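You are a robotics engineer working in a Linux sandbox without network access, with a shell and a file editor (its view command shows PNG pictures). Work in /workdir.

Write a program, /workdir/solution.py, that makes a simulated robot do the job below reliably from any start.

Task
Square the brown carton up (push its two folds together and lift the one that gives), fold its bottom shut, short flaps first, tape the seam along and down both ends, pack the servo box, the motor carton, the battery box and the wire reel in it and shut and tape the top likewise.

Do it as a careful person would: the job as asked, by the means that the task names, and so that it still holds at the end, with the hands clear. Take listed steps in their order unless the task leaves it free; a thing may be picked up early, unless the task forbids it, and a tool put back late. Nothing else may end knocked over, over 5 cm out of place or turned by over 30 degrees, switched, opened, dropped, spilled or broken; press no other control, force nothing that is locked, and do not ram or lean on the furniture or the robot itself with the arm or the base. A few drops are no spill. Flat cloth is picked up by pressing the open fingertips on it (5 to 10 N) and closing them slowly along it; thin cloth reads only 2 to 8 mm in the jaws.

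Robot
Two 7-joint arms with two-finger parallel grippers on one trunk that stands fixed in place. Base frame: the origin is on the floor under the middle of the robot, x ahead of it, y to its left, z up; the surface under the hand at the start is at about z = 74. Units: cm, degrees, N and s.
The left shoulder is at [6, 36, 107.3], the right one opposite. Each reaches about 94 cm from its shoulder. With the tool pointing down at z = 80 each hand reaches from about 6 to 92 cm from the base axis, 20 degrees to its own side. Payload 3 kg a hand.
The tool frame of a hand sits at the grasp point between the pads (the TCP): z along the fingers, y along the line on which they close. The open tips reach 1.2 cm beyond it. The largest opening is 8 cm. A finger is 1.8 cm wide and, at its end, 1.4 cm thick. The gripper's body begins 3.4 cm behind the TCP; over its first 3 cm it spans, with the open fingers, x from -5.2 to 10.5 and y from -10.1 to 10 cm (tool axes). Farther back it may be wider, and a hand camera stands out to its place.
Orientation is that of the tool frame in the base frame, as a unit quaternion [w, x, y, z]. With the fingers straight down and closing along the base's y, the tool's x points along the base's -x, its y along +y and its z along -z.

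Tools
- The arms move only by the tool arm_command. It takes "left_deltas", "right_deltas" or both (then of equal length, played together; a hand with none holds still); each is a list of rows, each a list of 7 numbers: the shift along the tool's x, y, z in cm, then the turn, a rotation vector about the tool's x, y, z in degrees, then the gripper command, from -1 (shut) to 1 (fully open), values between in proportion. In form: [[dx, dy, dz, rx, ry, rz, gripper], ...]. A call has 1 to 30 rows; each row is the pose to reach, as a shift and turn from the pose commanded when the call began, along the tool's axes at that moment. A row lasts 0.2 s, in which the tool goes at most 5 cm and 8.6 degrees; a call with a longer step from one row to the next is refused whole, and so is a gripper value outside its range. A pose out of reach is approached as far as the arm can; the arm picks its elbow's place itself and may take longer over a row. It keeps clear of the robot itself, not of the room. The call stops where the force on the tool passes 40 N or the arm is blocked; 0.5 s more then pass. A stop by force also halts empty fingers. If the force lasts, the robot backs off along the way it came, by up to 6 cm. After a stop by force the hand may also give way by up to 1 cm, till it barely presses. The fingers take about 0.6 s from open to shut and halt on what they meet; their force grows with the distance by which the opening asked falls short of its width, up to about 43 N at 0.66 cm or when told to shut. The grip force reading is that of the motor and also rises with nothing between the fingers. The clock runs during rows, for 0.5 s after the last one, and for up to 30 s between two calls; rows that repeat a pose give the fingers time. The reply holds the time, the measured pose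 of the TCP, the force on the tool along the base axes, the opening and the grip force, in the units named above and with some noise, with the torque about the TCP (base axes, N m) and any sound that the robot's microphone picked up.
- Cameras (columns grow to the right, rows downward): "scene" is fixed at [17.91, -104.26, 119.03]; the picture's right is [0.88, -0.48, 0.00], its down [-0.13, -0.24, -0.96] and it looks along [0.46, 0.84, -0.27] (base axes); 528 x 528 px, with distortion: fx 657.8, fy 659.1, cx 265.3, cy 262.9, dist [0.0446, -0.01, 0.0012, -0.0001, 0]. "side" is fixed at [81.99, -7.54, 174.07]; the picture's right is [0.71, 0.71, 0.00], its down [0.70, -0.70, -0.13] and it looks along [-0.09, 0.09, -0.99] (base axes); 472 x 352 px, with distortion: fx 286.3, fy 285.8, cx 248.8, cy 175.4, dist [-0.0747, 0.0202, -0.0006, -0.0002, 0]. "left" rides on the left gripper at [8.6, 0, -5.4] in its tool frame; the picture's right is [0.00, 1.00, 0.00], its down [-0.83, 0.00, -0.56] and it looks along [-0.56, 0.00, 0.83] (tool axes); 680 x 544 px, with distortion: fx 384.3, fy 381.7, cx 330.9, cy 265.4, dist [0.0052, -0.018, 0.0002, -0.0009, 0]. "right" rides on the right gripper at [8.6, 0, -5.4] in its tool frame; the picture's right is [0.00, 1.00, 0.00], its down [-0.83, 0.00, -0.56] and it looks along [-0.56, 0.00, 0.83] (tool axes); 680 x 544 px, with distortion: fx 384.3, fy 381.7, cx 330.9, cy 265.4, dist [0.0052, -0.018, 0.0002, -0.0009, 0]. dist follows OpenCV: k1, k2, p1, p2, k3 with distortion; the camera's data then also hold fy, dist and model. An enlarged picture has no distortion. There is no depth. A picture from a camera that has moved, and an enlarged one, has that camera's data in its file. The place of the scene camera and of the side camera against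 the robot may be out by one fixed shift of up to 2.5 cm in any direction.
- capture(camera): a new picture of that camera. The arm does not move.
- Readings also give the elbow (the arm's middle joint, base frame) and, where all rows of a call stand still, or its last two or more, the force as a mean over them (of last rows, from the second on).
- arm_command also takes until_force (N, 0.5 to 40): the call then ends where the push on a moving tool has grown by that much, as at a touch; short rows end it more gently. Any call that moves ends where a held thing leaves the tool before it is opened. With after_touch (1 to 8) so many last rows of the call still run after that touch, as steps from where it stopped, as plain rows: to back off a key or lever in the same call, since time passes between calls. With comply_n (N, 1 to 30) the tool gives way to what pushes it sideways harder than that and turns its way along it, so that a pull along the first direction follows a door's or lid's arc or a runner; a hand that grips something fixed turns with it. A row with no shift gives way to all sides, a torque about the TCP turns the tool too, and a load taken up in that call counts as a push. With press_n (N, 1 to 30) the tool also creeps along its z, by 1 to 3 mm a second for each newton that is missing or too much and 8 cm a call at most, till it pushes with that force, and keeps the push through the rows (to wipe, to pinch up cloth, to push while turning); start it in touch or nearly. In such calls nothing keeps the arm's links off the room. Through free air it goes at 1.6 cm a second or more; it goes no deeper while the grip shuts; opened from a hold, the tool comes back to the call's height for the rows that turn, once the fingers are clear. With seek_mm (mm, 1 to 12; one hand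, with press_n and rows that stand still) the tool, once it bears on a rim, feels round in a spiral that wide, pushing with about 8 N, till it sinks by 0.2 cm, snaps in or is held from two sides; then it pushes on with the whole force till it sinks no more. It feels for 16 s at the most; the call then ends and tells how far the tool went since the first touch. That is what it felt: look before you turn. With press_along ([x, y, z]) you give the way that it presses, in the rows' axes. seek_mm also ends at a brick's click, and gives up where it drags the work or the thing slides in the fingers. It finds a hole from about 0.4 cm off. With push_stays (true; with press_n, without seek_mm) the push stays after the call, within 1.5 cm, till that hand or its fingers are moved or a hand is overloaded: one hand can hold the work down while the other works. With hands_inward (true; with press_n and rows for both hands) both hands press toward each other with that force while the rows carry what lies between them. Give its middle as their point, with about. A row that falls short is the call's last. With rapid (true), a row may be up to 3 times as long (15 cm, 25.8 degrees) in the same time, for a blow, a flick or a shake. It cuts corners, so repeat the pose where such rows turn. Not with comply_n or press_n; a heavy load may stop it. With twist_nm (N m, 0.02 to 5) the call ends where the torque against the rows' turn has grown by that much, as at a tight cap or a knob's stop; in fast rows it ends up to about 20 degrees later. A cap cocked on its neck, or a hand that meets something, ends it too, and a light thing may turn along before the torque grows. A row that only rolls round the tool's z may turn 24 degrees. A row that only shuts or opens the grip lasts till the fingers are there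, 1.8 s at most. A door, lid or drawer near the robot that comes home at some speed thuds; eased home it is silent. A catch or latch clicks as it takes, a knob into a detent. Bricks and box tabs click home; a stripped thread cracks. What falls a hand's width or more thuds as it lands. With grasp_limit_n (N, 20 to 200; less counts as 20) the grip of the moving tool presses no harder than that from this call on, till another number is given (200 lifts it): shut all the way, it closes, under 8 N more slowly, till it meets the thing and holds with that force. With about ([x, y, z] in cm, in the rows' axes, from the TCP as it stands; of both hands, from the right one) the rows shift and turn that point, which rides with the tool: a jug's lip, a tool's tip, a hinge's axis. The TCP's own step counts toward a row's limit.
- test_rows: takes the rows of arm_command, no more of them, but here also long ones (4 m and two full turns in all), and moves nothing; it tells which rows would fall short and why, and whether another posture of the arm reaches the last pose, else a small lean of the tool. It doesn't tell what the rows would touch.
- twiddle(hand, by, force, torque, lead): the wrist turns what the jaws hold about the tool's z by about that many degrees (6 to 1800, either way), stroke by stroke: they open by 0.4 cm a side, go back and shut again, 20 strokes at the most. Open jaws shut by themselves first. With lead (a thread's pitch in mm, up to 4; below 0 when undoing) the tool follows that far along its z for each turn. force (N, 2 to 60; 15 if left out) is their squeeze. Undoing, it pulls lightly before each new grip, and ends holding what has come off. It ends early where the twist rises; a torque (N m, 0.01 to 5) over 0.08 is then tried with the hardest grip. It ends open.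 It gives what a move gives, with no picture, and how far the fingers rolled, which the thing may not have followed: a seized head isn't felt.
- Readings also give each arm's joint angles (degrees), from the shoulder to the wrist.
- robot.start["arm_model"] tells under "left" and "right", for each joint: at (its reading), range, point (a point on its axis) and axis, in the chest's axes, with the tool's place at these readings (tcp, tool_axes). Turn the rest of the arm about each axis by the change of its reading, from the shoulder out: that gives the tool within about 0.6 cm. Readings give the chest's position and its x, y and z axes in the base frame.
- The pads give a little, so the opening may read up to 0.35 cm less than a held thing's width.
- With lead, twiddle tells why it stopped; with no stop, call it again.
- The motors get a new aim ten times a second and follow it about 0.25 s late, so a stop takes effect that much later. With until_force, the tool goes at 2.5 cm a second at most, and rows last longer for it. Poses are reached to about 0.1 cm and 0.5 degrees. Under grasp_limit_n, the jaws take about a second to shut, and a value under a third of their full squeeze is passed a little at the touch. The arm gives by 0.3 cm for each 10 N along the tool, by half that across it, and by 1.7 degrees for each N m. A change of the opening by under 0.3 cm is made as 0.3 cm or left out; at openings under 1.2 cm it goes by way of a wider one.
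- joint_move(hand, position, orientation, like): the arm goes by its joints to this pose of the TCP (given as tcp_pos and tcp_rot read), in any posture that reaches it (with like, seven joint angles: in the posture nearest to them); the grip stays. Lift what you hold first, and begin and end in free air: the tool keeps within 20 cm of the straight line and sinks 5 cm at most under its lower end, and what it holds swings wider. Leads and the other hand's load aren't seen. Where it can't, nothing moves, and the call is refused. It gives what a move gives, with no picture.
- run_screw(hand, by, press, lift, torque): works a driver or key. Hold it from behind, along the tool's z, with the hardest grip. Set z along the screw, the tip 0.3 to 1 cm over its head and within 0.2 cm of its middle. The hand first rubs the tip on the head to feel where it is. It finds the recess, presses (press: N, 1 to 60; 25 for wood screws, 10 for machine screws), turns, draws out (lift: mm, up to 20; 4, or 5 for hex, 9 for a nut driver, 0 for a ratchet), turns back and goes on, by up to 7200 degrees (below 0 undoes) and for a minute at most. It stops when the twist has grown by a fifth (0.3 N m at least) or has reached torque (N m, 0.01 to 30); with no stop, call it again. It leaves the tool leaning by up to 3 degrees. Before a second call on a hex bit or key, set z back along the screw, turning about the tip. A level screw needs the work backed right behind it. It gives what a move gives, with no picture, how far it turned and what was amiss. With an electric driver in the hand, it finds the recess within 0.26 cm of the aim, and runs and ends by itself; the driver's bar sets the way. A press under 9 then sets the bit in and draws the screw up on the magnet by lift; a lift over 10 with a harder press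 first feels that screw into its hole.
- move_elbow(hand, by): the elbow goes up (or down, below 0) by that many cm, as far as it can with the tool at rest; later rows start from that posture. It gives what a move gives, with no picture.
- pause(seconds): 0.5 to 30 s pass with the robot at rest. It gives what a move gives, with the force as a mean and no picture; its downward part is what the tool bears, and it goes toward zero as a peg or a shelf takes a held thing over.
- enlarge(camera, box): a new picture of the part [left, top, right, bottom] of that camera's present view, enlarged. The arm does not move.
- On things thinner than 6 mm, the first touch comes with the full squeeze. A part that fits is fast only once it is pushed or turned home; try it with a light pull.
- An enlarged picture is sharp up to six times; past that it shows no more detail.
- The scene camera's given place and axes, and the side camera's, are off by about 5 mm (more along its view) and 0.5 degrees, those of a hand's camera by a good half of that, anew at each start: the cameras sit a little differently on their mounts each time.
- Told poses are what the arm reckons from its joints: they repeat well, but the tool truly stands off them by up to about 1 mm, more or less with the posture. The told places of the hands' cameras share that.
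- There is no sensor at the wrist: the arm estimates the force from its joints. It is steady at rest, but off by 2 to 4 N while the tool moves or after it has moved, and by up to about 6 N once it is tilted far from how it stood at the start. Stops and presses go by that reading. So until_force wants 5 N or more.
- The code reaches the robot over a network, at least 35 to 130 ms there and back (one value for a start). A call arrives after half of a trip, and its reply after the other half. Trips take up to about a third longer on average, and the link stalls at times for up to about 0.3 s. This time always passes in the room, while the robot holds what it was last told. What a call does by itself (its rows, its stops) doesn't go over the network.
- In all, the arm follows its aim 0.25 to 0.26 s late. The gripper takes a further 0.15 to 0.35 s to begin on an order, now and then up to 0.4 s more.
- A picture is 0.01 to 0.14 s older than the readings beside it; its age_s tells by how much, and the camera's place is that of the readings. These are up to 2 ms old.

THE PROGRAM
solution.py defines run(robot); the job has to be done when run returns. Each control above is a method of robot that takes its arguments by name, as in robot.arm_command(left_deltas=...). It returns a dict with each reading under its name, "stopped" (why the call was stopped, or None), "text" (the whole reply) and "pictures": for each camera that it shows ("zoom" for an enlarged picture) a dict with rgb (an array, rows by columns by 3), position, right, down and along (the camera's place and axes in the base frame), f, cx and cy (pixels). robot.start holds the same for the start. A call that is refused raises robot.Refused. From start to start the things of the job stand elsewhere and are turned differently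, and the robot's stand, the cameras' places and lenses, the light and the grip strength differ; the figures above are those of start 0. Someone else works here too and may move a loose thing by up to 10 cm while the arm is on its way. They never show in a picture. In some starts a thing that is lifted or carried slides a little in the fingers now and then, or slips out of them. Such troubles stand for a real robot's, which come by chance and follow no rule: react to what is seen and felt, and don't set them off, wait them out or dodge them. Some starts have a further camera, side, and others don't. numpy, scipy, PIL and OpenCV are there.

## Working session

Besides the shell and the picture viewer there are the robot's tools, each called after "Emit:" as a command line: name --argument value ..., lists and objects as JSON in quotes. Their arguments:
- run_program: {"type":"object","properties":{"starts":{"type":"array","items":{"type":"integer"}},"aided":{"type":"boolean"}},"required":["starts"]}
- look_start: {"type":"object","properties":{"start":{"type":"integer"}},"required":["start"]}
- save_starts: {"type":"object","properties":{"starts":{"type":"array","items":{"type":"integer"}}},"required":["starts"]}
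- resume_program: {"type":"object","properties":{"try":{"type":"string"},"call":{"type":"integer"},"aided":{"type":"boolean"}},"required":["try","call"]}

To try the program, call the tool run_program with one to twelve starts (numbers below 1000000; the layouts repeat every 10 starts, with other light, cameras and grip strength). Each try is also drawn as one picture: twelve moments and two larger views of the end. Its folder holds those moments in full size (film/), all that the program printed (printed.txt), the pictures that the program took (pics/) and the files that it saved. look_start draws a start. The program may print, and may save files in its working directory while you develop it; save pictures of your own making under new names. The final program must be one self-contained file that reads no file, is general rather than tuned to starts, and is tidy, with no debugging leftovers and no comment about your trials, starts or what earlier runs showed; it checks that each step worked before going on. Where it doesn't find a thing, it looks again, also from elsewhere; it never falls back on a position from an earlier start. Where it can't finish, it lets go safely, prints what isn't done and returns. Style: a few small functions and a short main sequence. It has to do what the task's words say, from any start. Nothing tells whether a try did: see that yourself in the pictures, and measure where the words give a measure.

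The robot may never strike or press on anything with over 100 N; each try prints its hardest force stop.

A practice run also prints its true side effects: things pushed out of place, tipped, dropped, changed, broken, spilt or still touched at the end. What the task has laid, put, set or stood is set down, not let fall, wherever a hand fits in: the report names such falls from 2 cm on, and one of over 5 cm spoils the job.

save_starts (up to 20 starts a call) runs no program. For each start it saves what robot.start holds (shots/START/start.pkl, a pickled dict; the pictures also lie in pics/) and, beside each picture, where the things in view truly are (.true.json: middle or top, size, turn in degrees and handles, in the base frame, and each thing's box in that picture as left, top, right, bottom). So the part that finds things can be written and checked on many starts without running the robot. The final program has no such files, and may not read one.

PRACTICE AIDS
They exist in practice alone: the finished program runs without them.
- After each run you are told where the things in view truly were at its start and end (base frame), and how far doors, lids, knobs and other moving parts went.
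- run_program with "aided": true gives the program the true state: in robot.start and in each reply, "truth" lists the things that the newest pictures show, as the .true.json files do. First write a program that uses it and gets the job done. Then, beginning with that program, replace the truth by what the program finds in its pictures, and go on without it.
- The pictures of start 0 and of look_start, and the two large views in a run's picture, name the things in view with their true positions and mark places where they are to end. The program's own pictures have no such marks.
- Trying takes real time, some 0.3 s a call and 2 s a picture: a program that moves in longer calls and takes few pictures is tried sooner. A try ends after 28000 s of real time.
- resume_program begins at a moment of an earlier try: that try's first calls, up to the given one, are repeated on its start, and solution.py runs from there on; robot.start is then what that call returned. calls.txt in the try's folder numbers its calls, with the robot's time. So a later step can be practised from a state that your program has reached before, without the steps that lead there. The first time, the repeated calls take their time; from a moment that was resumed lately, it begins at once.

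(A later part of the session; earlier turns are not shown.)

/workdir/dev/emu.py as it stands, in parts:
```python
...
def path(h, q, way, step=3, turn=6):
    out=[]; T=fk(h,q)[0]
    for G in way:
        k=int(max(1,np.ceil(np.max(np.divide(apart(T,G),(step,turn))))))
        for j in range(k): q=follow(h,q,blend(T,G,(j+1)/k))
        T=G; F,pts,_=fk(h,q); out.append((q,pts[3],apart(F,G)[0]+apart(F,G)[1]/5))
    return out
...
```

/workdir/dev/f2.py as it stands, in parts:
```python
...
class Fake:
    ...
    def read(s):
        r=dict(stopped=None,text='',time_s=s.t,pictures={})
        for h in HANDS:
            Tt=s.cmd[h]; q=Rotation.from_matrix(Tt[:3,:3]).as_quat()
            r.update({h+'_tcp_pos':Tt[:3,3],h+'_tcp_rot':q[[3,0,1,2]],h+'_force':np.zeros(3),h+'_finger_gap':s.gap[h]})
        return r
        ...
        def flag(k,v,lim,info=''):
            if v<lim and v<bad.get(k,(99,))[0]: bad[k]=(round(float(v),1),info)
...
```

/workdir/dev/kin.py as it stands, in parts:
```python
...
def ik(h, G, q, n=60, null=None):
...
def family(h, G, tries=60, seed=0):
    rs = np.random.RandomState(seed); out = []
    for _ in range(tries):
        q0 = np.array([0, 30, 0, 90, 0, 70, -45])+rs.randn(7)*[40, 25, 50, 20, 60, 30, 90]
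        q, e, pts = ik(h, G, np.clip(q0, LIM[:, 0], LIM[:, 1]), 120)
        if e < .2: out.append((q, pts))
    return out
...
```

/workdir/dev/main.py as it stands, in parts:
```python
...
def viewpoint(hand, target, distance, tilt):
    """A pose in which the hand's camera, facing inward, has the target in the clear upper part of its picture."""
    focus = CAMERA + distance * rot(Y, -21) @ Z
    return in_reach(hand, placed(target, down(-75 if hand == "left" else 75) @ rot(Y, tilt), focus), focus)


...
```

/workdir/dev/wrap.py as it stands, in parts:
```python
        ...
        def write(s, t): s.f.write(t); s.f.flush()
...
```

```bash
cd /workdir && cat dev/wrap.py && cat dev/mk2.sh && cat dev/mk3.sh && cat dev/f2.py && cat dev/emu.py && cat dev/x3.py
```

```text
# ================================================================ DEV WRAPPER
import os, sys, pickle, inspect, time
np.set_printoptions(precision=2, suppress=True, linewidth=200)
_call = Arms.call
_N = [0]
def _where():
    skip = ('call', '_logged', '_where', 'play', 'follow', 'both', 'move', 'grip', '<genexpr>', '<listcomp>', 'settle', 'run_gun', 'view', 'feel_wall')
    f = sys._getframe(1)
    while f.f_code.co_name in skip: f = f.f_back
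    return f'{f.f_code.co_name}:{f.f_lineno}'
def _logged(self, control, **kw):
    _N[0] += 1
    r = _call(self, control, **kw)
    if control in ('capture', 'enlarge'): return r
    hs = [h for h in HANDS if h + '_deltas' in kw or kw.get('hand') == h] or HANDS
    extra = [l for l in ('stopped', 'heard') if r.get(l)]
    words = [w for w in ('out of reach', 'leant', 'left the', 'slid', 'slipp', 'fell short') if w in r['text']]
    print(f"  #{_N[0]} t{r['time_s']:.0f} {_where()} {control if control != 'arm_command' else ''}",
          *[f"{h[0]}{np.round(r[h + '_tcp_pos'], 1)} F{np.round(r[h + '_force']).astype(int)} g{r[h + '_finger_gap']}" + (f" G{r[h + '_gripper_force']:.0f}" if r[h + '_gripper_force'] > 5 else '') for h in hs],
          *[f'{k}={r[k]}' for k in extra], *(['TEXT:', [l for l in r['text'].split('\n') if any(w in l for w in words)]] if words else []))
    return r
Arms.call = _logged
def _truth(arms):
    if 'truth' not in arms.robot.start: return {}
    r = arms.call('capture', camera='scene')
    return {t['name']: t for t in r.get('truth', [])}
_fit = fit
_K = [0]
def fit(views, colour, shape, guesses, steps):
    t = time.process_time()
    numbers, overlap = _fit(views, colour, shape, guesses, steps)
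    _K[0] += 1
    print(f'  fit{_K[0]} {colour} {numbers} overlap {overlap:.3f} ({time.process_time() - t:.1f}s)')
    tiles = []
    for v in views:
        im = v.rgb.copy()
        for m, c in ((np.uint8(v.mask(colour)), (0, 255, 255)), (v.outline(shape(*numbers)), (255, 0, 255))):
            cv2.drawContours(im, cv2.findContours(m, cv2.RETR_LIST, cv2.CHAIN_APPROX_NONE)[0], -1, c, 1)
        tiles.append(im)
    cv2.imwrite(f'fit{_K[0]:03d}.jpg', np.hstack(tiles)[..., ::-1])
    return numbers, overlap
_vinit = View.__init__
def _vi(self, picture):
    _vinit(self, picture)
    lens = np.array([[picture["f"], 0, picture["cx"]], [0, picture.get("fy", picture["f"]), picture["cy"]], [0, 0, 1]])
    self.rgb = cv2.undistort(picture["rgb"], lens, np.array(picture.get("dist", np.zeros(5))))
View.__init__ = _vi
_fs, _fl, _ft = find_standing, find_lying, find_thing
def _walls(T):
    ks = ['brown carton' + k for k in ('', ' back wall', ' left wall', ' right wall')]
    if not all(k in T for k in ks): return None
    w = np.array([T[k]['centre'] for k in ks]); d = w[2] - w[3]; e = w[0] - w[1]
    return w.mean(0), d, e
def find_standing(arms, *a, **k):
    c = _fs(arms, *a, **k); w = _walls(_truth(arms))
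    if w:
        yaw = (np.degrees(np.arctan2(w[1][1], w[1][0])) - 90 - yaw_of(c.frame) + 90) % 180 - 90
        print('   ERR standing', c.frame[:3, :3].T @ (c.frame[:3, 3] - w[0]), f'yaw {-yaw:.1f} true corner {np.degrees(np.arccos(w[1] @ w[2] / norm(w[1]) / norm(w[2]))):.1f}')
    return c
def find_lying(arms, *a, **k):
    c = _fl(arms, *a, **k); T = _truth(arms); w = _walls(T)
    if w: print('   ERR lying', (c.frame[:3, 3] - w[0])[:2], f"yaw {yaw_of(c.frame) - T['brown carton']['yaw'] - 90:.1f} true corner {np.degrees(np.arccos(abs(w[1] @ w[2]) / norm(w[1]) / norm(w[2]))):.1f} z {w[0][2]:.2f}")
    return c
def find_thing(arms, hand, name, *a, **k):
    f = _ft(arms, hand, name, *a, **k); T = _truth(arms); t = T.get(name) or T.get('red ' + name)
    if t: print('   ERR', name, f[:3, :3].T @ (f[:3, 3] - t['centre']), f"yaw {(yaw_of(f) - t['yaw'] + 90) % 180 - 90:.1f}")
    return f

_ih = in_hand
def in_hand(arms, hand, colour, solids, guess):
    f = _ih(arms, hand, colour, solids, guess); T = _truth(arms)
    name = {'gun': 'red tape gun', **{p.colour: p.name for p in PARTS}}[colour]
    if name in T: print('   HELD', name, 'true', carried(inv(arms.tcp(hand)), T[name]['centre']), 'seen', f[:3, 3], 'guess', guess[:3, 3], 'tilt', T[name].get('tilt'))
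    return f
_seen = {}
_tr = _truth
def _truth(arms):
    T = _tr(arms)
    for n in ['red tape gun', 'spares tray', 'teal t-shirt'] + [p.name for p in PARTS]:
        if n in T:
            c = np.array(T[n]['centre'])
            if n in _seen and norm(c - _seen[n]) > .7: print('   MOVED', n, _seen[n], '->', c, T[n].get('yaw'), T[n].get('tilt'))
            _seen[n] = c
    return T
# keep the reply short: details go to a file
_run0 = run
def run(robot):
    out = sys.stdout
    class Tee:
        f = open('detail.txt', 'w')
        def write(s, t): s.f.write(t); s.f.flush()
        def flush(s): pass
    sys.stdout = Tee()
    try: _run0(robot)
    finally:
        sys.stdout = out
        L = [l for l in open('detail.txt') if not l.startswith(('  ', '==', 'CONTRAST'))]
        print(''.join(L)[-700:])
#!/bin/bash
# dev/mk2.sh [try call]
cd /workdir
R=None; [ -n "$1" ] && R="('$1', $2)"
{ cat dev/main.py dev/wrap.py $EXTRA; echo "RESUME = $R"; cat dev/harness.py; } > solution.py
python3 -m py_compile solution.py
#!/bin/bash
# dev/mk3.sh MAIN EXTRA try call [sed-expr...]
cd /workdir
R="('$3', $4)"; M=$1; X=$2; shift 4
A=(-e ''); for e in "$@"; do A+=(-e "$e"); done
{ sed "${A[@]}" $M; cat dev/wrap.py $X; echo "RESUME = $R"; cat dev/harness.py; } > solution.py
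python3 -m py_compile solution.py
"""kinematic dry run of dev/main.py with clearance checks: f2.py LAYOUT [verbose]"""
import sys, json, glob, pickle, inspect
sys.path.insert(0,'/workdir/dev')
import numpy as np, kin
from kin import fk, jac, err, LIM
src=open('/workdir/dev/main.py').read()
for a in sys.argv[3:]:
    o,n=a.split('=>'); assert o in src,o; src=src.replace(o,n)
exec(compile(src,'main','exec'))
np.set_printoptions(precision=1,suppress=True,linewidth=200)
S=int(sys.argv[1]); V=int(sys.argv[2]) if len(sys.argv)>2 else 0
GUNS=[(76.7,-40.8,-14),(70.7,-36.1,4),(74.7,-38,7),(73.1,-32,2),(73.5,-27.1,3),(72.1,-34,0),(84.1,-39.3,-17),(71.8,-39.1,0),(77.7,-36.6,-11),(69.1,-43.7,-6)]
T={}
for f in glob.glob(f'/workdir/shots/{S}/pics/*.true.json')+glob.glob(f'/workdir/shots/{S+10}/pics/*.true.json'):
    d=json.load(open(f)); T.update({t['name']:t for t in (d if isinstance(d,list) else d['things'])})
FR={p.name:pose(T[p.name]['centre'],rot(Z,T[p.name]['yaw'])) for p in PARTS}
G=pose((*GUNS[S][:2],76.9),rot(Z,GUNS[S][2]))
tc=np.mean([F[:3,3] for F in FR.values()],0)
TRAY=pose((tc[0],tc[1],74.6),rot(Z,T['wire reel']['yaw']))
def sbox(F,size):
    I=inv(F)
    def f(P):
        q=np.abs(carried(I,P))-np.array(size)/2; return norm(np.maximum(q,0),axis=1)+np.minimum(q.max(1),0)
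    return f
def scyl(F,r,h):
    I=inv(F)
    def f(P):
        p=carried(I,P); q=np.column_stack([norm(p[:,:2],axis=1)-r,np.abs(p[:,2])-h/2]); return norm(np.maximum(q,0),axis=1)+np.minimum(q.max(1),0)
    return f
OBS={'table':sbox(pose((85,0,72.5)),(68,150,3)),'wall':lambda P:57-P[:,1],'tray':sbox(TRAY,(20,24,1.2)),
     'handle':sbox(G@pose((-8.8,-1.85,0)),(13,2.1,3.1)),'roll':scyl(G@pose((3.7,.85,.25)),5.35,5.3),
     'board':sbox(pose((99,-10,86),rot(Y,27)),(.5,50,27)),**{p.name:sbox(FR[p.name],p.size) for p in PARTS}}
def grid(x,y,z,n=(3,3,3)): return np.array([(a,b,c) for a in np.linspace(*x,n[0]) for b in np.linspace(*y,n[1]) for c in np.linspace(*z,n[2])])
BODY=np.vstack([grid((-2,2),(-10.1,10.1),(-3.6,-3.6),(2,11,1)),grid((-2.6,2.6),(-10.1,10.1),(-10,-10),(2,11,1)),grid((-5.2,-2.9),(-3,3),(-8.3,-4.7),(2,3,2)),grid((7.5,11),(-1.4,1.4),(-8.5,-5),(2,2,2))])
def cloud(h,q,gap):
    Tt,pts,ax=fk(h,q)
    fing=np.vstack([grid((-.9,.9),(s*gap/2,s*(gap/2+1.6)),(-1,1.1),(2,2,2)) for s in (1,-1)])
    P=[carried(Tt,BODY),carried(Tt,[(0,0,z) for z in np.linspace(-14,-26,5)]),np.linspace(pts[3],pts[5],8),np.linspace(pts[5],pts[6],3)]
    R=np.concatenate([np.zeros(len(P[0])),np.full(5,4.6),np.full(8,6.),np.full(3,5.5)])
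    return np.vstack(P),R,carried(Tt,fing),pts
def follow_ik(h,q,Gl):
    q=np.array(q,float)
    for i in range(30):
        Tt,pts,ax=fk(h,q); J=jac(Tt,pts,ax); e=err(Tt,Gl)
        if np.abs(e).max()<2e-4 and i: break
        e=e*min(1,.05/max(np.abs(e).max(),1e-9))
        q=np.clip(q+np.degrees(J.T@np.linalg.solve(J@J.T+1e-4*np.eye(6),e)),LIM[:,0],LIM[:,1])
    return q
def where():
    f=[x for x in inspect.stack() if x.filename=='main' and x.function not in ('call','play','follow','both','move','grip','<genexpr>','settle','run_gun')][0]
    return f'{f.function}:{f.lineno}'
class Fake:
    class Refused(Exception): pass
    def __init__(s):
        s.start=pickle.load(open(f'/workdir/shots/{S}/start.pkl','rb'))
        s.q={h:np.array(s.start[h+'_joint angles'],float) for h in HANDS}; s.gap={h:8. for h in HANDS}; s.t=0
        s.cmd={h:fk(h,s.q[h])[0] for h in HANDS}; s.start=s.read()
    def read(s):
        r=dict(stopped=None,text='',time_s=s.t,pictures={})
        for h in HANDS:
            Tt=s.cmd[h]; q=Rotation.from_matrix(Tt[:3,:3]).as_quat()
            r.update({h+'_tcp_pos':Tt[:3,3],h+'_tcp_rot':q[[3,0,1,2]],h+'_force':np.zeros(3),h+'_finger_gap':s.gap[h]})
        return r
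    def arm_command(s,**kw):
        hs=[h for h in HANDS if h+'_deltas' in kw]; base=dict(s.cmd); bad={}
        def flag(k,v,lim,info=''):
            if v<lim and v<bad.get(k,(99,))[0]: bad[k]=(round(float(v),1),info)
        w=where()
        for i in range(len(kw[hs[0]+'_deltas'])):
            for h in hs:
                r=kw[h+'_deltas'][i]; s.cmd[h]=base[h]@pose(r[:3],rot(r[3:6],1)); s.q[h]=follow_ik(h,s.q[h],s.cmd[h]); s.gap[h]=(r[6]+1)*4
            C={h:cloud(h,s.q[h],s.gap[h]) for h in HANDS}
            for h in hs:
                P,R,F,pts=C[h]; d=apart(fk(h,s.q[h])[0],s.cmd[h])
                flag(h[0]+' LIMIT',kin.margin(s.q[h]),4,s.q[h].round()); flag(h[0]+' MISS',-(d[0]+d[1]/5),-.3); flag(h[0]+' J6',s.q[h][5],8)
                for n,f in OBS.items():
                    flag(f'{h[0]} {n}',(f(P)-R).min(),1.2 if n not in('wall','board') else 3,int(np.argmin(f(P)-R)))
                    if n!='table' and not w.startswith(('tape','pack','take','pick','put')): flag(f'{h[0]} finger {n}',f(F).min(),1)
            a,b=C['left'],C['right']
            flag('arms',(norm(a[0][:,None]-b[0][None],axis=2)-a[1][:,None]-b[1][None]).min(),3)
        if bad or V>1: print('   ',w,*[f'{k} {v[0]} {v[1]};' for k,v in bad.items()],*([f'{h[0]}{s.cmd[h][:3,3]} q{s.q[h].round()}' for h in hs] if V else []))
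        s.t+=.2*(i+1)+.5
        return s.read()
    def joint_move(s,hand,position,orientation,like=None):
        Gl=pose(position,Rotation.from_quat(np.array(orientation)[[1,2,3,0]]).as_matrix())
        q0=s.q[hand]; s.q[hand],e,_=kin.ik(hand,Gl,like,200); s.cmd[hand]=Gl; s.t+=2
        if V>1 or e>.3: print('    settle',hand,q0.round(),s.q[hand].round(),round(e,1))
        return s.read()
    def pause(s,seconds): s.t+=seconds; return s.read()
t=T['brown carton']; FLAT=pose((*t['centre'][:2],74),rot(Z,t['yaw']+90))@pose(-7.5*Y)
ly=[0]
def find_lying(arms,place):
    rest(arms,place); ly[0]+=1
    return Carton(FLAT if ly[0]==1 else pose(place-3*X),2 if ly[0]<4 else 88,0,0,[])
STATE={'shorts':0,'longs':0}
class FV:
    def blob(s,*a): return [0]*1000 if STATE.get('in') else []
def find_standing(arms,place,height):
    rest(arms,place); return Carton(pose(place+height*Z,rot(Z,WORK_YAW)),90,STATE['shorts'],[STATE['longs']]*2,[FV()])
def find_thing(arms,hand,name,colour,solids,spots,distance):
    F=G if hand=='right' else FR[name]
    arms.move(hand,viewpoint(hand,np.array(spots[0]),45,17),gap=8); arms.move(hand,viewpoint(hand,F[:3,3],distance,17)); return F
def in_hand(arms,hand,colour,solids,guess):
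    [OBS.pop(p.name,0) for p in PARTS if p.colour==colour]; return guess
def expect_unmoved(*a): pass
def feel_wall(arms,frame,side,height,lean):
    arms.move('right',with_roller(frame,side*11.7,height,lean)); return side*11.7
def expect(a,b): pass
def is_taped(arms,frame): arms.both([frame @ pose((0, 16 * side, TOP + 13), down(-90 * side)) for side in SIDES], gap=8)
arms=Arms(Fake()); place=choose_place(arms); print('LAYOUT',S,'place',place)
for step,args,state in [(bring,(),{}),(bring,(),{}),(square_up,(),{}),(stand_up,(),{}),(fold_shorts,(ON_FLAPS,),{}),(fold_longs,(ON_FLAPS,),{}),(tape,(ON_FLAPS,),{}),(turn_over,(),{}),(spread_longs,(),{}),(spread_shorts,(),{}),
    *[(pack,(p,),{}) for p in PARTS],(fold_shorts,(TOP,),{'longs':-70,'shorts':-28}),(fold_longs,(TOP,),{}),(tape,(TOP,),{})]:
    STATE.update(state); step(arms,place,*args)
print('time',round(arms.robot.t))
import sys; sys.path.insert(0,'/workdir/dev')
from lib import *
import kin
from kin import fk, jac, err, LIM
def follow(h, q, G, W=None, gain=0., q0=None):
    q = np.array(q, float)
    for i in range(30):
        T, pts, ax = fk(h, q); J = jac(T, pts, ax); e = err(T, G)
        if np.abs(e).max() < 2e-4 and i: break
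        e = e*min(1, .05/max(np.abs(e).max(), 1e-9))
        Wi = np.eye(7) if W is None else np.diag(W)
        dq = Wi@J.T@np.linalg.solve(J@Wi@J.T+1e-4*np.eye(6), e)
        if i == 0 and gain:
            N = np.linalg.svd(J)[2][-1]; dq += N*(N@np.radians(q0-q))*gain
        q = np.clip(q+np.degrees(dq), LIM[:, 0], LIM[:, 1])
    return q
def segments(log):
    last = log[0][2]
    for i, (n, k, r) in enumerate(log[1:], 1):
        if isinstance(r, dict) and 'left_tcp_pos' in r:
            if n == 'arm_command':
                for h in HANDS:
                    if h+'_deltas' in k: yield i, h, last[h+'_joint angles'], k[h+'_deltas'], r[h+'_joint angles']
            last = r

def path(h, q, way, step=3, turn=6):
    out=[]; T=fk(h,q)[0]
    for G in way:
        k=int(max(1,np.ceil(np.max(np.divide(apart(T,G),(step,turn))))))
        for j in range(k): q=follow(h,q,blend(T,G,(j+1)/k))
        T=G; F,pts,_=fk(h,q); out.append((q,pts[3],apart(F,G)[0]+apart(F,G)[1]/5))
    return out
def show(h,q,way):
    for (q,e,d),G in zip(path(h,q,way),way): print('   ',G[:3,3].round(),q.round(),'elbow',e.round(),'MISS %.1f'%d if d>.3 else '')
    return q
def fam(h,G,n=40):
    f=kin.family(h,G,n); f.sort(key=lambda f:-kin.margin(f[0])); seen=[]
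    for q,pts in f:
        if q[1]>-20 and all(np.abs(q-s).max()>35 for s in seen) and len(seen)<4: seen.append(q); print('    ',q.round(),pts[3].round(), round(kin.margin(q)))

def run(robot):
    arms = Arms(robot); place = np.array([64.5, -6, 74]); out = sys.stdout; sys.stdout = open('detail.txt', 'w')
    bring(arms, place)
    carton = find_lying(arms, place); F = carton.frame.copy(); res = []
    def hands(frame, corner, sq, L, R, up=0):
        crease = np.array([0, SHORT / 2 - LONG / 2, 0])
        left = crease + LONG * Y + (L[1] + up) * Z
        right = crease - SHORT * rot(X, -corner) @ Y + (R[1] - .52 + up) * Z
        inward = sq * (right - left) / norm(right - left)
        return [frame @ placed(left + inward, rot(X, -L[0]) @ down(90), TIP_EDGE), frame @ placed(right - inward, rot(X, R[0]) @ down(-90), TIP_EDGE)]
    first = True
    for L in [(12, .46), (8, .34), (6, .28), (10, .56)]:
        line = []
        for R in [(20, .72), (20, .87), (20, 1.02), (12, .55), (12, .7), (12, .85), (12, 1.0)]:
            try:
                if first: arms.both(hands(F, 2, -1.2, L, R, 14), hands(F, 2, -1.2, L, R, 2), gap=4); first = False
                arms.both(hands(F, 2, -1.2, L, R, .6), step=2); arms.both(hands(F, 2, -1.2, L, R), step=.3)
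                arms.both(hands(F, 2, .9, L, R), step=.3)
                f0 = (arms.force('left') - arms.force('right'))[1] / 2
                arms.both(*[hands(F, c, .9, L, R) for c in (8, 14)], step=1)
                f1 = (arms.force('left') - arms.force('right'))[1] / 2
                T = {t['name']: t for t in arms.call('capture', camera='scene')['truth']}
                a = [t['now'] for n, t in T.items() if n.endswith(('right wall', 'left wall'))] + [180 - t['now'] for n, t in T.items() if n.endswith('back wall')]
                line.append(f'{f0:3.0f}/{f1:3.0f}/{a[0] if a else -1:4.1f}')
                arms.both(*[hands(F, c, s, L, R) for c, s in ((10, .3), (5, .1), (2, -.1), (2, -1.2))], step=.6)
                if f1 < 2.5:
                    F = find_lying(arms, place).frame; first = True
            except Stuck as e:
                line.append('   stop     '); withdraw(arms); F = find_lying(arms, place).frame; first = True
        res.append(f'{L} ' + ' | '.join(line))
    sys.stdout = out; print('\n'.join(res))
```

```bash
cd /workdir && cat dev/harness.py && cat dev/kin.py && ls runs | tail -40
```

```text
class Recorder:
    def __init__(s, robot, old):
        s._r = robot; s._old = old; s._log = [old[0] if old else ('start', {}, robot.start)]
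        s.start = s._log[0][2]; s.Refused = robot.Refused; s._out = sys.stdout
        if len(old) > 1: sys.stdout = open('replayed.txt', 'w')
    def __getattr__(s, name):
        def f(**kw):
            i = len(s._log)
            if i < len(s._old):
                n, k, r = s._old[i]
                assert n == name, ('replay differs', i, n, name)
                if name == 'arm_command':
                    for key in ('left_deltas', 'right_deltas'):
                        if (key in k) != (key in kw) or key in k and np.abs(np.array(k[key][-1])-kw[key][-1]).max() > .3: print('replay rows differ at', i, file=s._out)
                if i == len(s._old)-1: sys.stdout = s._out
            else:
                try: r = getattr(s._r, name)(**kw)
                except s.Refused as e: r = ('refused', str(e))
            s._log.append((name, kw, r))
            if isinstance(r, tuple): raise s.Refused(r[1])
            return r
        return f
_run = run
def run(robot):
    old = pickle.load(open(f'../{RESUME[0]}/log.pkl', 'rb'))[:RESUME[1]+1] if RESUME else []
    rec = Recorder(robot, old)
    try: _run(rec)
    finally:
        sys.stdout = rec._out
        pickle.dump(rec._log, open('log.pkl', 'wb'))
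import numpy as np, pickle
from scipy.spatial.transform import Rotation as Rot
M = pickle.load(open('/workdir/shots/0/start.pkl', 'rb'))['arm_model']
CH = np.array([0, 0, 107.3])
def fk(h, q):
    m = M[h]; R = np.eye(3); p = np.zeros(3); pts = []; ax = []
    for a, c, d in zip(np.array(m['axis']), np.array(m['point']), np.radians(np.array(q)-m['at'])):
        a = a/np.linalg.norm(a); pts.append(R@c+p+CH); ax.append(R@a)
        K = np.array([[0, -a[2], a[1]], [a[2], 0, -a[0]], [-a[1], a[0], 0]])
        r = np.eye(3)+np.sin(d)*K+(1-np.cos(d))*K@K
        p = R@(c-r@c)+p; R = R@r
    T = np.eye(4); T[:3, :3] = R@Rot.from_matrix(np.array(m['tool_axes']).T).as_matrix(); T[:3, 3] = R@m['tcp']+p+CH
    return T, np.array(pts), np.array(ax)
def jac(T, pts, ax): return np.vstack([np.cross(ax, T[:3, 3]-pts).T/100, ax.T])
def err(T, G): return np.r_[(G[:3, 3]-T[:3, 3])/100, Rot.from_matrix(G[:3, :3]@T[:3, :3].T).as_rotvec()]
LIM = np.array(M['right']['range'], float)
def ik(h, G, q, n=60, null=None):
    q = np.array(q, float)
    for i in range(n):
        T, pts, ax = fk(h, q); J = jac(T, pts, ax); e = err(T, G)
        if np.abs(e).max() < 1e-4 and (null is None or i > n-10): break
        s = np.abs(e).max(); e = e*min(1, .08/max(s, 1e-9))
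        dq = J.T@np.linalg.solve(J@J.T+1e-4*np.eye(6), e)
        if null is not None and i < n-10:
            N = np.linalg.svd(J)[2][-1]; dq = dq+N*np.clip(N@np.radians(null(q)), -.05, .05)
        q = np.clip(q+np.degrees(dq), LIM[:, 0], LIM[:, 1])
    T, pts, ax = fk(h, q); e = err(T, G)
    return q, np.linalg.norm(e[:3])*100+np.degrees(np.linalg.norm(e[3:]))/5, pts
def family(h, G, tries=60, seed=0):
    rs = np.random.RandomState(seed); out = []
    for _ in range(tries):
        q0 = np.array([0, 30, 0, 90, 0, 70, -45])+rs.randn(7)*[40, 25, 50, 20, 60, 30, 90]
        q, e, pts = ik(h, G, np.clip(q0, LIM[:, 0], LIM[:, 1]), 120)
        if e < .2: out.append((q, pts))
    return out
def margin(q): return min((q-LIM[:, 0]).min(), (LIM[:, 1]-q).min())
027_start7
028_start7
029_start7
030_start7
031_start7
032_start7
033_start7
034_start7
035_start7
036_start7
037_start7
038_start20
038_start21
038_start22
038_start23
038_start24
038_start25
038_start26
038_start27
038_start28
038_start29
039_start7
040_start7
041_start7
042_start30
042_start31
042_start32
042_start33
043_start33
044_start33
045_start30
045_start32
045_start33
045_start34
045_start35
045_start36
045_start38
045_start39
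046_start32
046_start36
```

```bash
cd /workdir && cat > tmp/elb.py <<'EOF'
import sys,pickle,re,numpy as np
sys.path.insert(0,'/workdir/dev')
import kin
np.set_printoptions(precision=0,suppress=True,linewidth=200)
d=sys.argv[1]
log=pickle.load(open(f'runs/{d}/log.pkl','rb'))
names=[l.split()[2] for l in open(f'runs/{d}/detail.txt') if l.startswith('  #')]
i=0
for n,k,r in log[1:]:
    if n in('capture','enlarge') or isinstance(r,tuple): continue
    nm=names[i] if i<len(names) else '?'; i+=1
    e=np.array(r['left_elbow'])
    if e[1]>float(sys.argv[2]): print(i,nm,n,'elbow',e,'tcp',np.array(r['left_tcp_pos']),'q',np.array(r['left_joint angles']), r['stopped'] or '')
EOF
python3 tmp/elb.py 045_start33 39; python3 tmp/elb.py 045_start36 39
```

```text
24 square_up:480 arm_command elbow [ 32.  46. 124.] tcp [62.  5. 89.] q [-34.  51.  59. 117.  55.  30.  49.] 
25 square_up:481 pause elbow [ 32.  46. 124.] tcp [62.  5. 89.] q [-34.  51.  59. 117.  55.  30.  49.] 
26 square_up:483 arm_command elbow [ 35.  45. 119.] tcp [61. 10. 77.] q [-30.  58.  48. 114.  48.  25.  46.] 
27 square_up:486 arm_command elbow [ 34.  46. 120.] tcp [61. 12. 77.] q [-32.  57.  47. 115.  47.  27.  46.] 
90 lay_tape:674 arm_command elbow [ 32.  40. 127.] tcp [66.  4. 95.] q [-24.  44.  53. 100.   8.  48. -92.] 
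91 lay_tape:675 arm_command elbow [ 33.  40. 126.] tcp [66.  4. 93.] q [-23.  46.  52. 100.   8.  46. -93.] 
92 lay_tape:676 arm_command elbow [ 33.  40. 126.] tcp [66.  4. 93.] q [-23.  46.  52. 100.   8.  46. -93.] 
93 lay_tape:677 arm_command elbow [ 33.  40. 126.] tcp [66.  4. 93.] q [-23.  46.  52. 100.   8.  46. -93.] 
94 lay_tape:678 arm_command elbow [ 33.  40. 126.] tcp [66.  4. 93.] q [-23.  46.  52. 100.   8.  46. -93.] 
95 lay_tape:678 arm_command elbow [ 33.  40. 126.] tcp [66.  4. 93.] q [-23.  46.  52. 100.   8.  46. -93.] 
96 lay_tape:678 arm_command elbow [ 33.  40. 126.] tcp [66.  4. 93.] q [-23.  46.  52. 100.   8.  46. -93.] 
97 lay_tape:678 arm_command elbow [ 33.  40. 126.] tcp [66.  4. 93.] q [-23.  46.  52. 100.   8.  46. -93.] 
98 lay_tape:678 arm_command elbow [ 33.  40. 126.] tcp [66.  4. 93.] q [-23.  46.  52. 100.   8.  46. -93.] 
99 lay_tape:679 arm_command elbow [ 33.  40. 126.] tcp [66.  4. 93.] q [-23.  46.  52. 100.   8.  46. -93.] 
100 lay_tape:680 arm_command elbow [ 33.  40. 126.] tcp [66.  4. 93.] q [-23.  46.  52. 100.   8.  46. -93.] 
101 lay_tape:681 arm_command elbow [ 33.  40. 126.] tcp [66.  4. 93.] q [-23.  46.  52. 100.   8.  46. -93.] 
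102 lay_tape:682 arm_command elbow [ 29.  45. 129.] tcp [ 70.  18. 103.] q [-37.  39.  55.  93.  10.  66. -98.] 
103 lay_tape:683 arm_command elbow [ 29.  45. 129.] tcp [ 70.  18. 103.] q [-37.  39.  55.  93.  10.  66. -98.] 
104 tape:727 arm_command elbow [ 29.  45. 129.] tcp [ 70.  18. 103.] q [-37.  39.  55.  93.  10.  66. -98.] 
105 tape:727 arm_command elbow [ 29.  45. 129.] tcp [ 70.  18. 103.] q [-37.  39.  55.  93.  10.  66. -98.] 
106 tape:728 arm_command elbow [ 29.  45. 129.] tcp [ 70.  18. 103.] q [-37.  39.  55.  93.  10.  66. -98.] 
107 tape:729 arm_command elbow [ 29.  45. 129.] tcp [ 70.  18. 103.] q [-37.  39.  55.  93.  10.  66. -98.] 
108 tape:730 arm_command elbow [ 29.  45. 129.] tcp [ 70.  18. 103.] q [-37.  39.  55.  93.  10.  66. -98.] 
24 square_up:480 arm_command elbow [ 33.  41. 125.] tcp [62.  1. 89.] q [-25.  48.  53. 113.  62.  32.  47.] 
25 square_up:481 pause elbow [ 33.  41. 125.] tcp [62.  1. 89.] q [-25.  48.  53. 113.  62.  32.  47.] 
26 square_up:483 arm_command elbow [ 36.  41. 120.] tcp [62.  6. 77.] q [-21.  56.  44. 110.  54.  27.  45.] 
27 square_up:486 arm_command elbow [ 35.  42. 120.] tcp [62.  9. 77.] q [-24.  55.  43. 112.  54.  29.  44.] 
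36 square_up:480 arm_command elbow [ 34.  45. 121.] tcp [62.  1. 89.] q [-32.  58.  63. 114.  43.  23.  58.] stopped in row 13 (left hand): the arm was blocked; the commanded pose is now the measured one
37 withdraw:799 arm_command elbow [ 34.  45. 121.] tcp [62.  1. 89.] q [-32.  58.  63. 114.  43.  23.  58.] 
38 withdraw:800 arm_command elbow [ 34.  45. 121.] tcp [62.  1. 89.] q [-33.  58.  63. 114.  43.  23.  58.] stopped in row 2 (left hand): the arm was blocked (forearm on something outside); the commanded pose is now the measured one
62 square_up:480 arm_command elbow [ 33.  40. 125.] tcp [62. -1. 89.] q [-21.  48.  51. 111.  64.  32.  47.] 
63 square_up:481 pause elbow [ 34.  40. 125.] tcp [62. -1. 89.] q [-21.  48.  51. 111.  64.  32.  47.] 
64 square_up:483 arm_command elbow [ 36.  39. 120.] tcp [62.  4. 77.] q [-16.  56.  42. 108.  58.  28.  44.] 
65 square_up:486 arm_command elbow [ 36.  40. 120.] tcp [62.  7. 77.] q [-19.  55.  41. 110.  57.  30.  43.] 
74 square_up:480 arm_command elbow [ 35.  43. 121.] tcp [62. -2. 89.] q [-28.  58.  61. 111.  47.  24.  56.] 
75 square_up:481 pause elbow [ 35.  43. 121.] tcp [62. -2. 89.] q [-28.  58.  61. 111.  47.  24.  56.] 
76 square_up:483 arm_command elbow [ 36.  42. 117.] tcp [62.  3. 77.] q [-23.  63.  50. 109.  42.  22.  53.] 
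77 square_up:486 arm_command elbow [ 36.  44. 117.] tcp [62.  6. 77.] q [-27.  62.  50. 110.  40.  23.  53.] 
```

```bash
cd /workdir && cat > tmp/elb2.py <<'EOF'
import sys,pickle,re,numpy as np
sys.path.insert(0,'/workdir/dev')
import kin
from scipy.spatial.transform import Rotation
np.set_printoptions(precision=0,suppress=True,linewidth=200)
d=sys.argv[1]
log=pickle.load(open(f'runs/{d}/log.pkl','rb'))
last=None
for n,k,r in log[1:]:
    if n in('capture','enlarge') or isinstance(r,tuple): continue
    if n=='joint_move' and k['hand']=='left':
        G=np.eye(4); G[:3,3]=k['position']; G[:3,:3]=Rotation.from_quat(np.roll(k['orientation'],-1)).as_matrix()
        q,e,p=kin.ik('left',G,k['like'],200)
        print('before',np.array(last['left_joint angles']),'after',np.array(r['left_joint angles']),'emu',q,'elbow',np.array(r['left_elbow']),'dt %.1f'%(r['time_s']-last['time_s']))
    last=r
EOF
python3 tmp/elb2.py 045_start33; python3 -c "
import pickle;m=pickle.load(open('/workdir/shots/0/start.pkl','rb'))['arm_model'];print(m['left']['range'])"
```

```text
before [  2.  -2.  15. 102.  11.  74. -60.] after [  2.  -2.  15. 102.  11.  74. -60.] emu [ 19.  -2.  -1. 102.  10.  74. -60.] elbow [ 13.  34. 139.] dt 1.3
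before [  3.  -2.  15. 102.  11.  74. -60.] after [  3.  -2.  15. 102.  11.  74. -60.] emu [ 19.  -2.  -1. 102.  10.  74. -60.] elbow [ 13.  34. 139.] dt 1.4
before [ -8.  -2.  25. 102.  12.  74. -61.] after [ 15.  -2.   2. 102.  11.  74. -60.] emu [ 19.  -2.  -1. 102.  10.  74. -60.] elbow [ 13.  34. 139.] dt 1.6
before [ 10.  -2.   8. 102.  11.  74. -60.] after [ 10.  -2.   8. 102.  11.  74. -60.] emu [ 19.  -2.  -1. 102.  10.  74. -60.] elbow [ 13.  34. 139.] dt 1.1
before [ 10.  -2.   7. 102.  11.  74. -60.] after [ 10.  -2.   7. 102.  11.  74. -60.] emu [ 19.  -2.  -1. 102.  10.  74. -60.] elbow [ 13.  34. 139.] dt 1.1
before [ 10.  -2.   8. 102.  11.  74. -60.] after [ 10.  -2.   8. 102.  11.  74. -60.] emu [ 19.  -2.  -1. 102.  10.  74. -60.] elbow [ 13.  34. 139.] dt 1.1
before [  7.  -2.  11. 102.  11.  74. -60.] after [  7.  -2.  11. 102.  11.  74. -60.] emu [ 19.  -2.  -1. 102.  10.  74. -60.] elbow [ 13.  34. 139.] dt 1.1
before [-42.  -4.  58. 102.  14.  74. -62.] after [ 18.  -2.  -0. 102.  10.  74. -60.] emu [ 19.  -2.  -1. 102.  10.  74. -60.] elbow [ 13.  34. 139.] dt 2.6
before [ 17.  -2.   0. 102.  11.  74. -60.] after [ 17.  -2.   1. 102.  10.  74. -60.] emu [ 19.  -2.  -1. 102.  10.  74. -60.] elbow [ 13.  34. 139.] dt 0.8
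before [ 25.  -2.  -7. 102.  10.  74. -60.] after [ 25.  -2.  -7. 102.  10.  74. -60.] emu [ 19.  -2.  -1. 102.  10.  74. -60.] elbow [ 13.  34. 139.] dt 1.1
before [ 26.  -2.  -8. 102.  10.  73. -59.] after [ 26.  -2.  -8. 102.  10.  74. -60.] emu [ 19.  -2.  -1. 102.  10.  74. -60.] elbow [ 13.  34. 139.] dt 1.0
before [ 17.  -2.   1. 102.  10.  74. -60.] after [ 17.  -2.   1. 102.  10.  74. -60.] emu [ 19.  -2.  -1. 102.  10.  74. -60.] elbow [ 13.  34. 139.] dt 0.8
before [  8.  -2.   9. 102.  11.  74. -60.] after [  8.  -2.   9. 102.  11.  74. -60.] emu [ 19.  -2.  -1. 102.  10.  74. -60.] elbow [ 13.  34. 139.] dt 1.1
before [  7.  -2.  10. 102.  11.  74. -60.] after [  7.  -2.  10. 102.  11.  74. -60.] emu [ 19.  -2.  -1. 102.  10.  74. -60.] elbow [ 13.  34. 139.] dt 1.2
before [ 10.  -2.   8. 102.  11.  74. -60.] after [ 10.  -2.   8. 102.  11.  74. -60.] emu [ 19.  -2.  -1. 102.  10.  74. -60.] elbow [ 13.  34. 139.] dt 1.0
before [  3.  -2.  14. 102.  11.  74. -60.] after [  3.  -2.  14. 102.  11.  74. -60.] emu [ 19.  -2.  -1. 102.  10.  74. -60.] elbow [ 13.  34. 139.] dt 1.2
before [  3.  -2.  14. 102.  11.  74. -60.] after [  3.  -2.  14. 102.  11.  74. -60.] emu [ 19.  -2.  -1. 102.  10.  74. -60.] elbow [ 13.  34. 139.] dt 1.3
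before [  3.  -2.  14. 102.  11.  74. -60.] after [  4.  -2.  14. 102.  11.  74. -60.] emu [ 19.  -2.  -1. 102.  10.  74. -60.] elbow [ 13.  34. 139.] dt 1.3
before [  4.  -2.  14. 102.  11.  74. -60.] after [  4.  -2.  14. 102.  11.  74. -60.] emu [ 19.  -2.  -1. 102.  10.  74. -60.] elbow [ 13.  34. 139.] dt 1.3
before [  4.  -2.  14. 102.  11.  74. -60.] after [  4.  -2.  14. 102.  11.  74. -60.] emu [ 19.  -2.  -1. 102.  10.  74. -60.] elbow [ 13.  34. 139.] dt 1.2
before [ 15.   8.  22. 118.  -7.  47. -68.] after [  6. -10.   0. 117.   0.  73. -38.] emu [ 13. -10.  -5. 117.  -1.  73. -37.] elbow [  8.  36. 140.] dt 1.5
[[-164.0, 164.0], [-99.0, 99.0], [-164.0, 164.0], [6.0, 174.0], [-164.0, 164.0], [-33.0, 179.0], [-209.0, 119.0]]
```

```bash
cd /workdir && python3 - <<'EOF'
import re
s=open('dev/f2.py').read()
s=s.replace("'wall':lambda P:57-P[:,1]","'wall':lambda P:(53 if S in (6,9) else 55)-P[:,1]")
s=s.replace("flag(h[0]+' LIMIT'","flag(h[0]+' ELBOW',-abs(pts[3][1]),-39); flag(h[0]+' LIMIT'")
open('dev/f2.py','w').write(s)
EOF
python3 dev/f2.py 6; python3 dev/f2.py 3
cat > tmp/sw.py <<'EOF'
import sys; sys.path.insert(0,'/workdir/dev')
import numpy as np, kin
exec(open('/workdir/dev/main.py').read())
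np.set_printoptions(precision=0,suppress=True,linewidth=200)
G=viewpoint('left',np.array([64.5,-6,74+8]),51,-12)
f=kin.family('left',G,200)
f.sort(key=lambda a:a[1][3][1])
for q,p in f[::4]:
    if abs(q[2])<120 and q[5]>0: print(q,p[3])
EOF
python3 tmp/sw.py
```

```text
LAYOUT 6 place [64.5 -6.  74. ]
    square_up:483 l table 1.1 49;
    square_up:486 l table 1.1 45;
    fold_longs:588 arms 1.6 ;
    fold_longs:590 arms 2.5 ;
    take_gun:706 r roll 0.7 6;
    take_gun:707 r roll 0.7 6;
    tape:721 r ELBOW -43.0 ;
    lay_tape:682 l ELBOW -39.5 ;
    tape:727 r ELBOW -42.1 ;
    tape:728 r roll 0.5 6;
    tape:729 r roll 0.5 6;
    rest:311 l ELBOW -39.2 ;
    spread_shorts:559 arms 2.9 ;
    rest:311 arms 2.8 ;
    fold_longs:588 arms 2.9 ;
    fold_longs:588 arms 1.6 ;
    fold_longs:590 arms 2.5 ;
    take_gun:706 r roll 0.7 6;
    take_gun:707 r roll 0.7 6;
    tape:721 r ELBOW -43.0 ;
    lay_tape:674 l ELBOW -41.2 ;
    lay_tape:682 l ELBOW -44.6 ; l wall 2.4 69;
    tape:727 r ELBOW -42.8 ;
    tape:728 r roll 0.5 6;
    tape:729 r roll 0.5 6;
    rest:311 l ELBOW -44.6 ; l wall 2.4 69;
time 552
LAYOUT 3 place [64.5 -2.5 74. ]
    square_up:483 l table 1.1 49;
    square_up:486 l table 1.1 45; l motor carton 0.6 79; l tray 1.2 47;
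    fold_longs:588 arms 1.6 ;
    fold_longs:590 arms 2.5 ;
    take_gun:706 r roll 0.7 6;
    take_gun:707 r roll 0.7 6;
    tape:721 r ELBOW -42.1 ;
    lay_tape:682 l ELBOW -39.9 ;
    tape:727 r ELBOW -41.1 ;
    tape:728 r roll 0.5 6;
    tape:729 r roll 0.5 6;
    rest:311 l ELBOW -39.4 ;
    spread_shorts:559 arms 2.9 ;
    take_part:751 l ELBOW -41.6 ;
    take_part:753 l ELBOW -41.7 ;
    take_part:754 l ELBOW -41.7 ;
    pack:781 l ELBOW -41.7 ;
    rest:311 arms 2.8 ;
    fold_longs:588 arms 2.9 ;
    fold_longs:588 arms 1.6 ;
    fold_longs:590 arms 2.5 ;
    take_gun:706 r roll 0.7 6;
    take_gun:707 r roll 0.7 6;
    tape:721 r ELBOW -42.1 ;
    lay_tape:674 l ELBOW -43.1 ;
    lay_tape:675 l ELBOW -41.1 ;
    lay_tape:682 l ELBOW -46.1 ; l wall 2.9 69;
    tape:727 r ELBOW -41.8 ;
    tape:728 r roll 0.5 6;
    tape:729 r roll 0.5 6;
    rest:311 l ELBOW -45.9 ;
time 552
[-82. -37.  79.  96.  48.  89. -79.] [ 11.  17. 134.]
[-79. -30.  82.  97.  42.  85. -76.] [ 11.  20. 135.]
[105.  17. -93.  98.  28.  78. -68.] [ 12.  25. 138.]
[ 96.   1. -75.  99.  12.  74. -57.] [ 14.  32. 139.]
[ 73.   1. -52.  99.  11.  73. -56.] [ 14.  33. 139.]
[ 69.   1. -48.  99.  10.  73. -56.] [ 14.  33. 139.]
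[ 57.   0. -36.  99.  10.  73. -56.] [ 14.  33. 139.]
[ 51.   0. -30.  99.  10.  73. -56.] [ 14.  33. 139.]
[ 46.   0. -25.  99.  10.  73. -56.] [ 14.  33. 139.]
[ 41.   0. -20.  99.  10.  73. -56.] [ 14.  33. 139.]
[ 39.   0. -18.  99.  10.  73. -56.] [ 14.  33. 139.]
[ 36.   0. -15.  99.  10.  73. -56.] [ 14.  33. 139.]
[ 35.   0. -14.  99.  10.  73. -56.] [ 14.  33. 139.]
[ 32.   0. -10.  99.  10.  73. -56.] [ 14.  33. 139.]
[ 29.   0.  -8.  99.  10.  73. -56.] [ 14.  33. 139.]
[ 25.   0.  -4.  99.  10.  73. -56.] [ 14.  33. 139.]
[ 24.   0.  -3.  99.  10.  73. -56.] [ 14.  33. 139.]
[ 21.   0.   0.  99.  10.  73. -56.] [ 14.  33. 139.]
[ 20.   0.   2.  99.  10.  73. -56.] [ 14.  33. 139.]
[ 17.   0.   4.  99.  10.  73. -56.] [ 14.  33. 139.]
[ 13.   0.   8.  99.  10.  73. -56.] [ 14.  33. 139.]
[ 12.   0.  10.  99.  10.  73. -56.] [ 14.  33. 139.]
[ 10.   0.  11.  99.  10.  73. -56.] [ 14.  33. 139.]
[  8.   0.  13.  99.  10.  73. -56.] [ 14.  33. 139.]
[  7.   0.  14.  99.  10.  73. -56.] [ 14.  33. 139.]
[  3.   0.  18.  99.  10.  73. -56.] [ 14.  33. 139.]
[  1.   0.  20.  99.  10.  73. -56.] [ 14.  33. 139.]
[ -2.   0.  24.  99.  10.  73. -56.] [ 14.  33. 139.]
[ -3.   0.  25.  99.  10.  73. -56.] [ 14.  33. 139.]
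[ -5.   0.  26.  99.  10.  73. -56.] [ 14.  33. 139.]
[ -7.   0.  28.  99.  10.  73. -56.] [ 14.  33. 139.]
[ -9.   0.  31.  99.  10.  73. -56.] [ 14.  33. 139.]
[-14.   0.  36.  99.  10.  73. -56.] [ 14.  33. 139.]
[-18.   0.  39.  99.  10.  73. -56.] [ 14.  33. 139.]
[-22.   0.  44.  99.  10.  73. -56.] [ 14.  33. 139.]
[-25.   0.  47.  99.  10.  73. -56.] [ 14.  33. 139.]
[-27.   1.  49.  99.  10.  73. -56.] [ 14.  33. 139.]
[-31.   1.  53.  99.  10.  73. -56.] [ 14.  33. 139.]
[-38.   1.  60.  99.   9.  73. -55.] [ 14.  33. 139.]
[-48.   1.  70.  99.   9.  73. -55.] [ 14.  33. 139.]
[-63.   4.  87. 100.   6.  73. -53.] [ 15.  35. 139.]
[-60.  25.  96.  99. -18.  75. -37.] [ 19.  43. 136.]
[-57.  35. 100.  98. -29.  79. -30.] [ 22.  46. 134.]
[-43.  69. 116.  95. -63. 101. -13.] [ 32.  50. 122.]
```

```bash
cd /workdir && for j in "2, -2, 15" "28, -2, -10" "45, -2, -27" "62, -2, -44"; do echo "=== $j"; for L in 6 3; do python3 dev/f2.py $L 0 "[20, 0, 0, 100=>[$j, 100" | grep -v "r roll\|r ELBOW"; done; done
```

```text
=== 2, -2, 15
LAYOUT 6 place [64.5 -6.  74. ]
    square_up:480 l ELBOW -44.4 ; l wall 2.6 69;
    square_up:483 l ELBOW -45.9 ; l wall 1.1 69; l table 1.1 49;
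    square_up:486 l ELBOW -45.1 ; l table 1.1 45; l wall 1.9 69;
    square_up:487 l ELBOW -42.8 ;
    fold_longs:588 arms 1.6 ;
    fold_longs:590 arms 2.5 ;
    lay_tape:674 l ELBOW -41.2 ;
    lay_tape:675 l ELBOW -39.3 ;
    lay_tape:682 l ELBOW -44.1 ; l wall 2.9 69;
    rest:311 l ELBOW -44.0 ;
    spread_shorts:559 arms 2.9 ;
    rest:311 arms 2.8 ;
    fold_longs:588 arms 2.9 ;
    fold_longs:588 arms 1.6 ;
    fold_longs:590 arms 2.5 ;
    lay_tape:674 l ELBOW -43.9 ;
    lay_tape:675 l ELBOW -41.4 ;
    lay_tape:682 l ELBOW -47.2 ; l wall -0.2 69;
    rest:311 l ELBOW -47.5 ; l wall -0.5 69;
time 552
LAYOUT 3 place [64.5 -2.5 74. ]
    square_up:480 l ELBOW -45.4 ;
    square_up:483 l ELBOW -47.0 ; l wall 2.0 69; l table 1.1 49;
    square_up:486 l ELBOW -46.2 ; l table 1.1 45; l motor carton 0.6 79; l wall 2.8 69; l tray 1.2 47;
    square_up:487 l ELBOW -44.0 ;
    fold_longs:588 arms 1.6 ;
    fold_longs:590 arms 2.5 ;
    lay_tape:674 l ELBOW -42.4 ;
    lay_tape:675 l ELBOW -40.8 ;
    lay_tape:682 l ELBOW -45.0 ;
    rest:311 l ELBOW -44.7 ;
    turn_over:622 l ELBOW -39.2 ;
    turn_over:623 l ELBOW -39.0 ;
    spread_shorts:559 arms 2.9 ;
    take_part:751 l ELBOW -40.2 ;
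    take_part:753 l ELBOW -40.0 ;
    take_part:754 l ELBOW -39.8 ;
    pack:781 l ELBOW -40.2 ;
    take_part:751 l ELBOW -45.1 ;
    take_part:753 l ELBOW -45.2 ;
    take_part:754 l ELBOW -45.1 ;
    pack:781 l ELBOW -45.2 ;
    rest:311 arms 2.8 ;
    fold_longs:588 arms 2.9 ;
    fold_longs:588 arms 1.6 ;
    fold_longs:590 arms 2.5 ;
    lay_tape:674 l ELBOW -46.0 ; l wall 3.0 69;
    lay_tape:675 l ELBOW -43.8 ;
    lay_tape:682 l ELBOW -48.9 ; l wall 0.1 69;
    rest:311 l ELBOW -49.1 ; l wall -0.1 69;
time 552
=== 28, -2, -10
LAYOUT 6 place [64.5 -6.  74. ]
    square_up:483 l table 1.1 49;
    square_up:486 l table 1.1 45;
    fold_longs:588 arms 1.6 ;
    fold_longs:590 arms 2.5 ;
    spread_shorts:559 arms 2.9 ;
    rest:311 arms 2.8 ;
    fold_longs:588 arms 2.9 ;
    fold_longs:588 arms 1.6 ;
    fold_longs:590 arms 2.5 ;
    lay_tape:674 l ELBOW -39.1 ;
    lay_tape:682 l ELBOW -42.4 ;
    rest:311 l ELBOW -42.2 ;
time 552
LAYOUT 3 place [64.5 -2.5 74. ]
    square_up:483 l table 1.1 49;
    square_up:486 l table 1.1 45; l motor carton 0.6 79; l tray 1.2 47;
    fold_longs:588 arms 1.6 ;
    fold_longs:590 arms 2.5 ;
    spread_shorts:559 arms 2.9 ;
    take_part:751 l ELBOW -39.8 ;
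    take_part:753 l ELBOW -39.8 ;
    take_part:754 l ELBOW -39.8 ;
    pack:781 l ELBOW -39.8 ;
    rest:311 arms 2.8 ;
    fold_longs:588 arms 2.9 ;
    fold_longs:588 arms 1.6 ;
    fold_longs:590 arms 2.5 ;
    lay_tape:674 l ELBOW -40.7 ;
    lay_tape:682 l ELBOW -43.7 ;
    rest:311 l ELBOW -43.3 ;
time 552
=== 45, -2, -27
LAYOUT 6 place [64.5 -6.  74. ]
    bring:437 arms 3.0 ;
    square_up:483 l table 1.1 49;
    square_up:486 l table 1.1 45;
    fold_longs:588 arms 1.6 ;
    fold_longs:590 arms 2.5 ;
    spread_shorts:559 arms 2.9 ;
    rest:311 arms 2.8 ;
    fold_longs:588 arms 2.9 ;
    fold_longs:588 arms 1.6 ;
    fold_longs:590 arms 2.5 ;
time 552
LAYOUT 3 place [64.5 -2.5 74. ]
    square_up:483 l table 1.1 49;
    square_up:486 l table 1.1 45; l motor carton 0.6 79; l tray 1.2 47;
    fold_longs:588 arms 1.6 ;
    fold_longs:590 arms 2.5 ;
    spread_shorts:559 arms 2.9 ;
    rest:311 arms 2.8 ;
    fold_longs:588 arms 2.9 ;
    fold_longs:588 arms 1.6 ;
    fold_longs:590 arms 2.5 ;
time 552
=== 62, -2, -44
LAYOUT 6 place [64.5 -6.  74. ]
    bring:437 arms 3.0 ;
    square_up:483 l table 1.1 49;
    square_up:486 l table 1.1 45;
    stand_up:499 l ELBOW -40.9 ;
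    rest:311 l ELBOW -40.6 ;
    fold_longs:588 arms 1.6 ;
    fold_longs:590 arms 2.5 ;
    spread_shorts:559 arms 2.9 ;
    rest:311 arms 2.8 ;
    fold_longs:588 arms 2.9 ;
    fold_longs:588 arms 1.6 ;
    fold_longs:590 arms 2.5 ;
time 552
LAYOUT 3 place [64.5 -2.5 74. ]
    square_up:483 l table 1.1 49;
    square_up:486 l table 1.1 45; l motor carton 0.6 79; l tray 1.2 47;
    stand_up:499 l ELBOW -40.8 ;
    rest:311 l ELBOW -40.5 ;
    fold_longs:588 arms 1.6 ;
    fold_longs:590 arms 2.5 ;
    spread_shorts:559 arms 2.9 ;
    rest:311 arms 2.8 ;
    fold_longs:588 arms 2.9 ;
    fold_longs:588 arms 1.6 ;
    fold_longs:590 arms 2.5 ;
time 552
```

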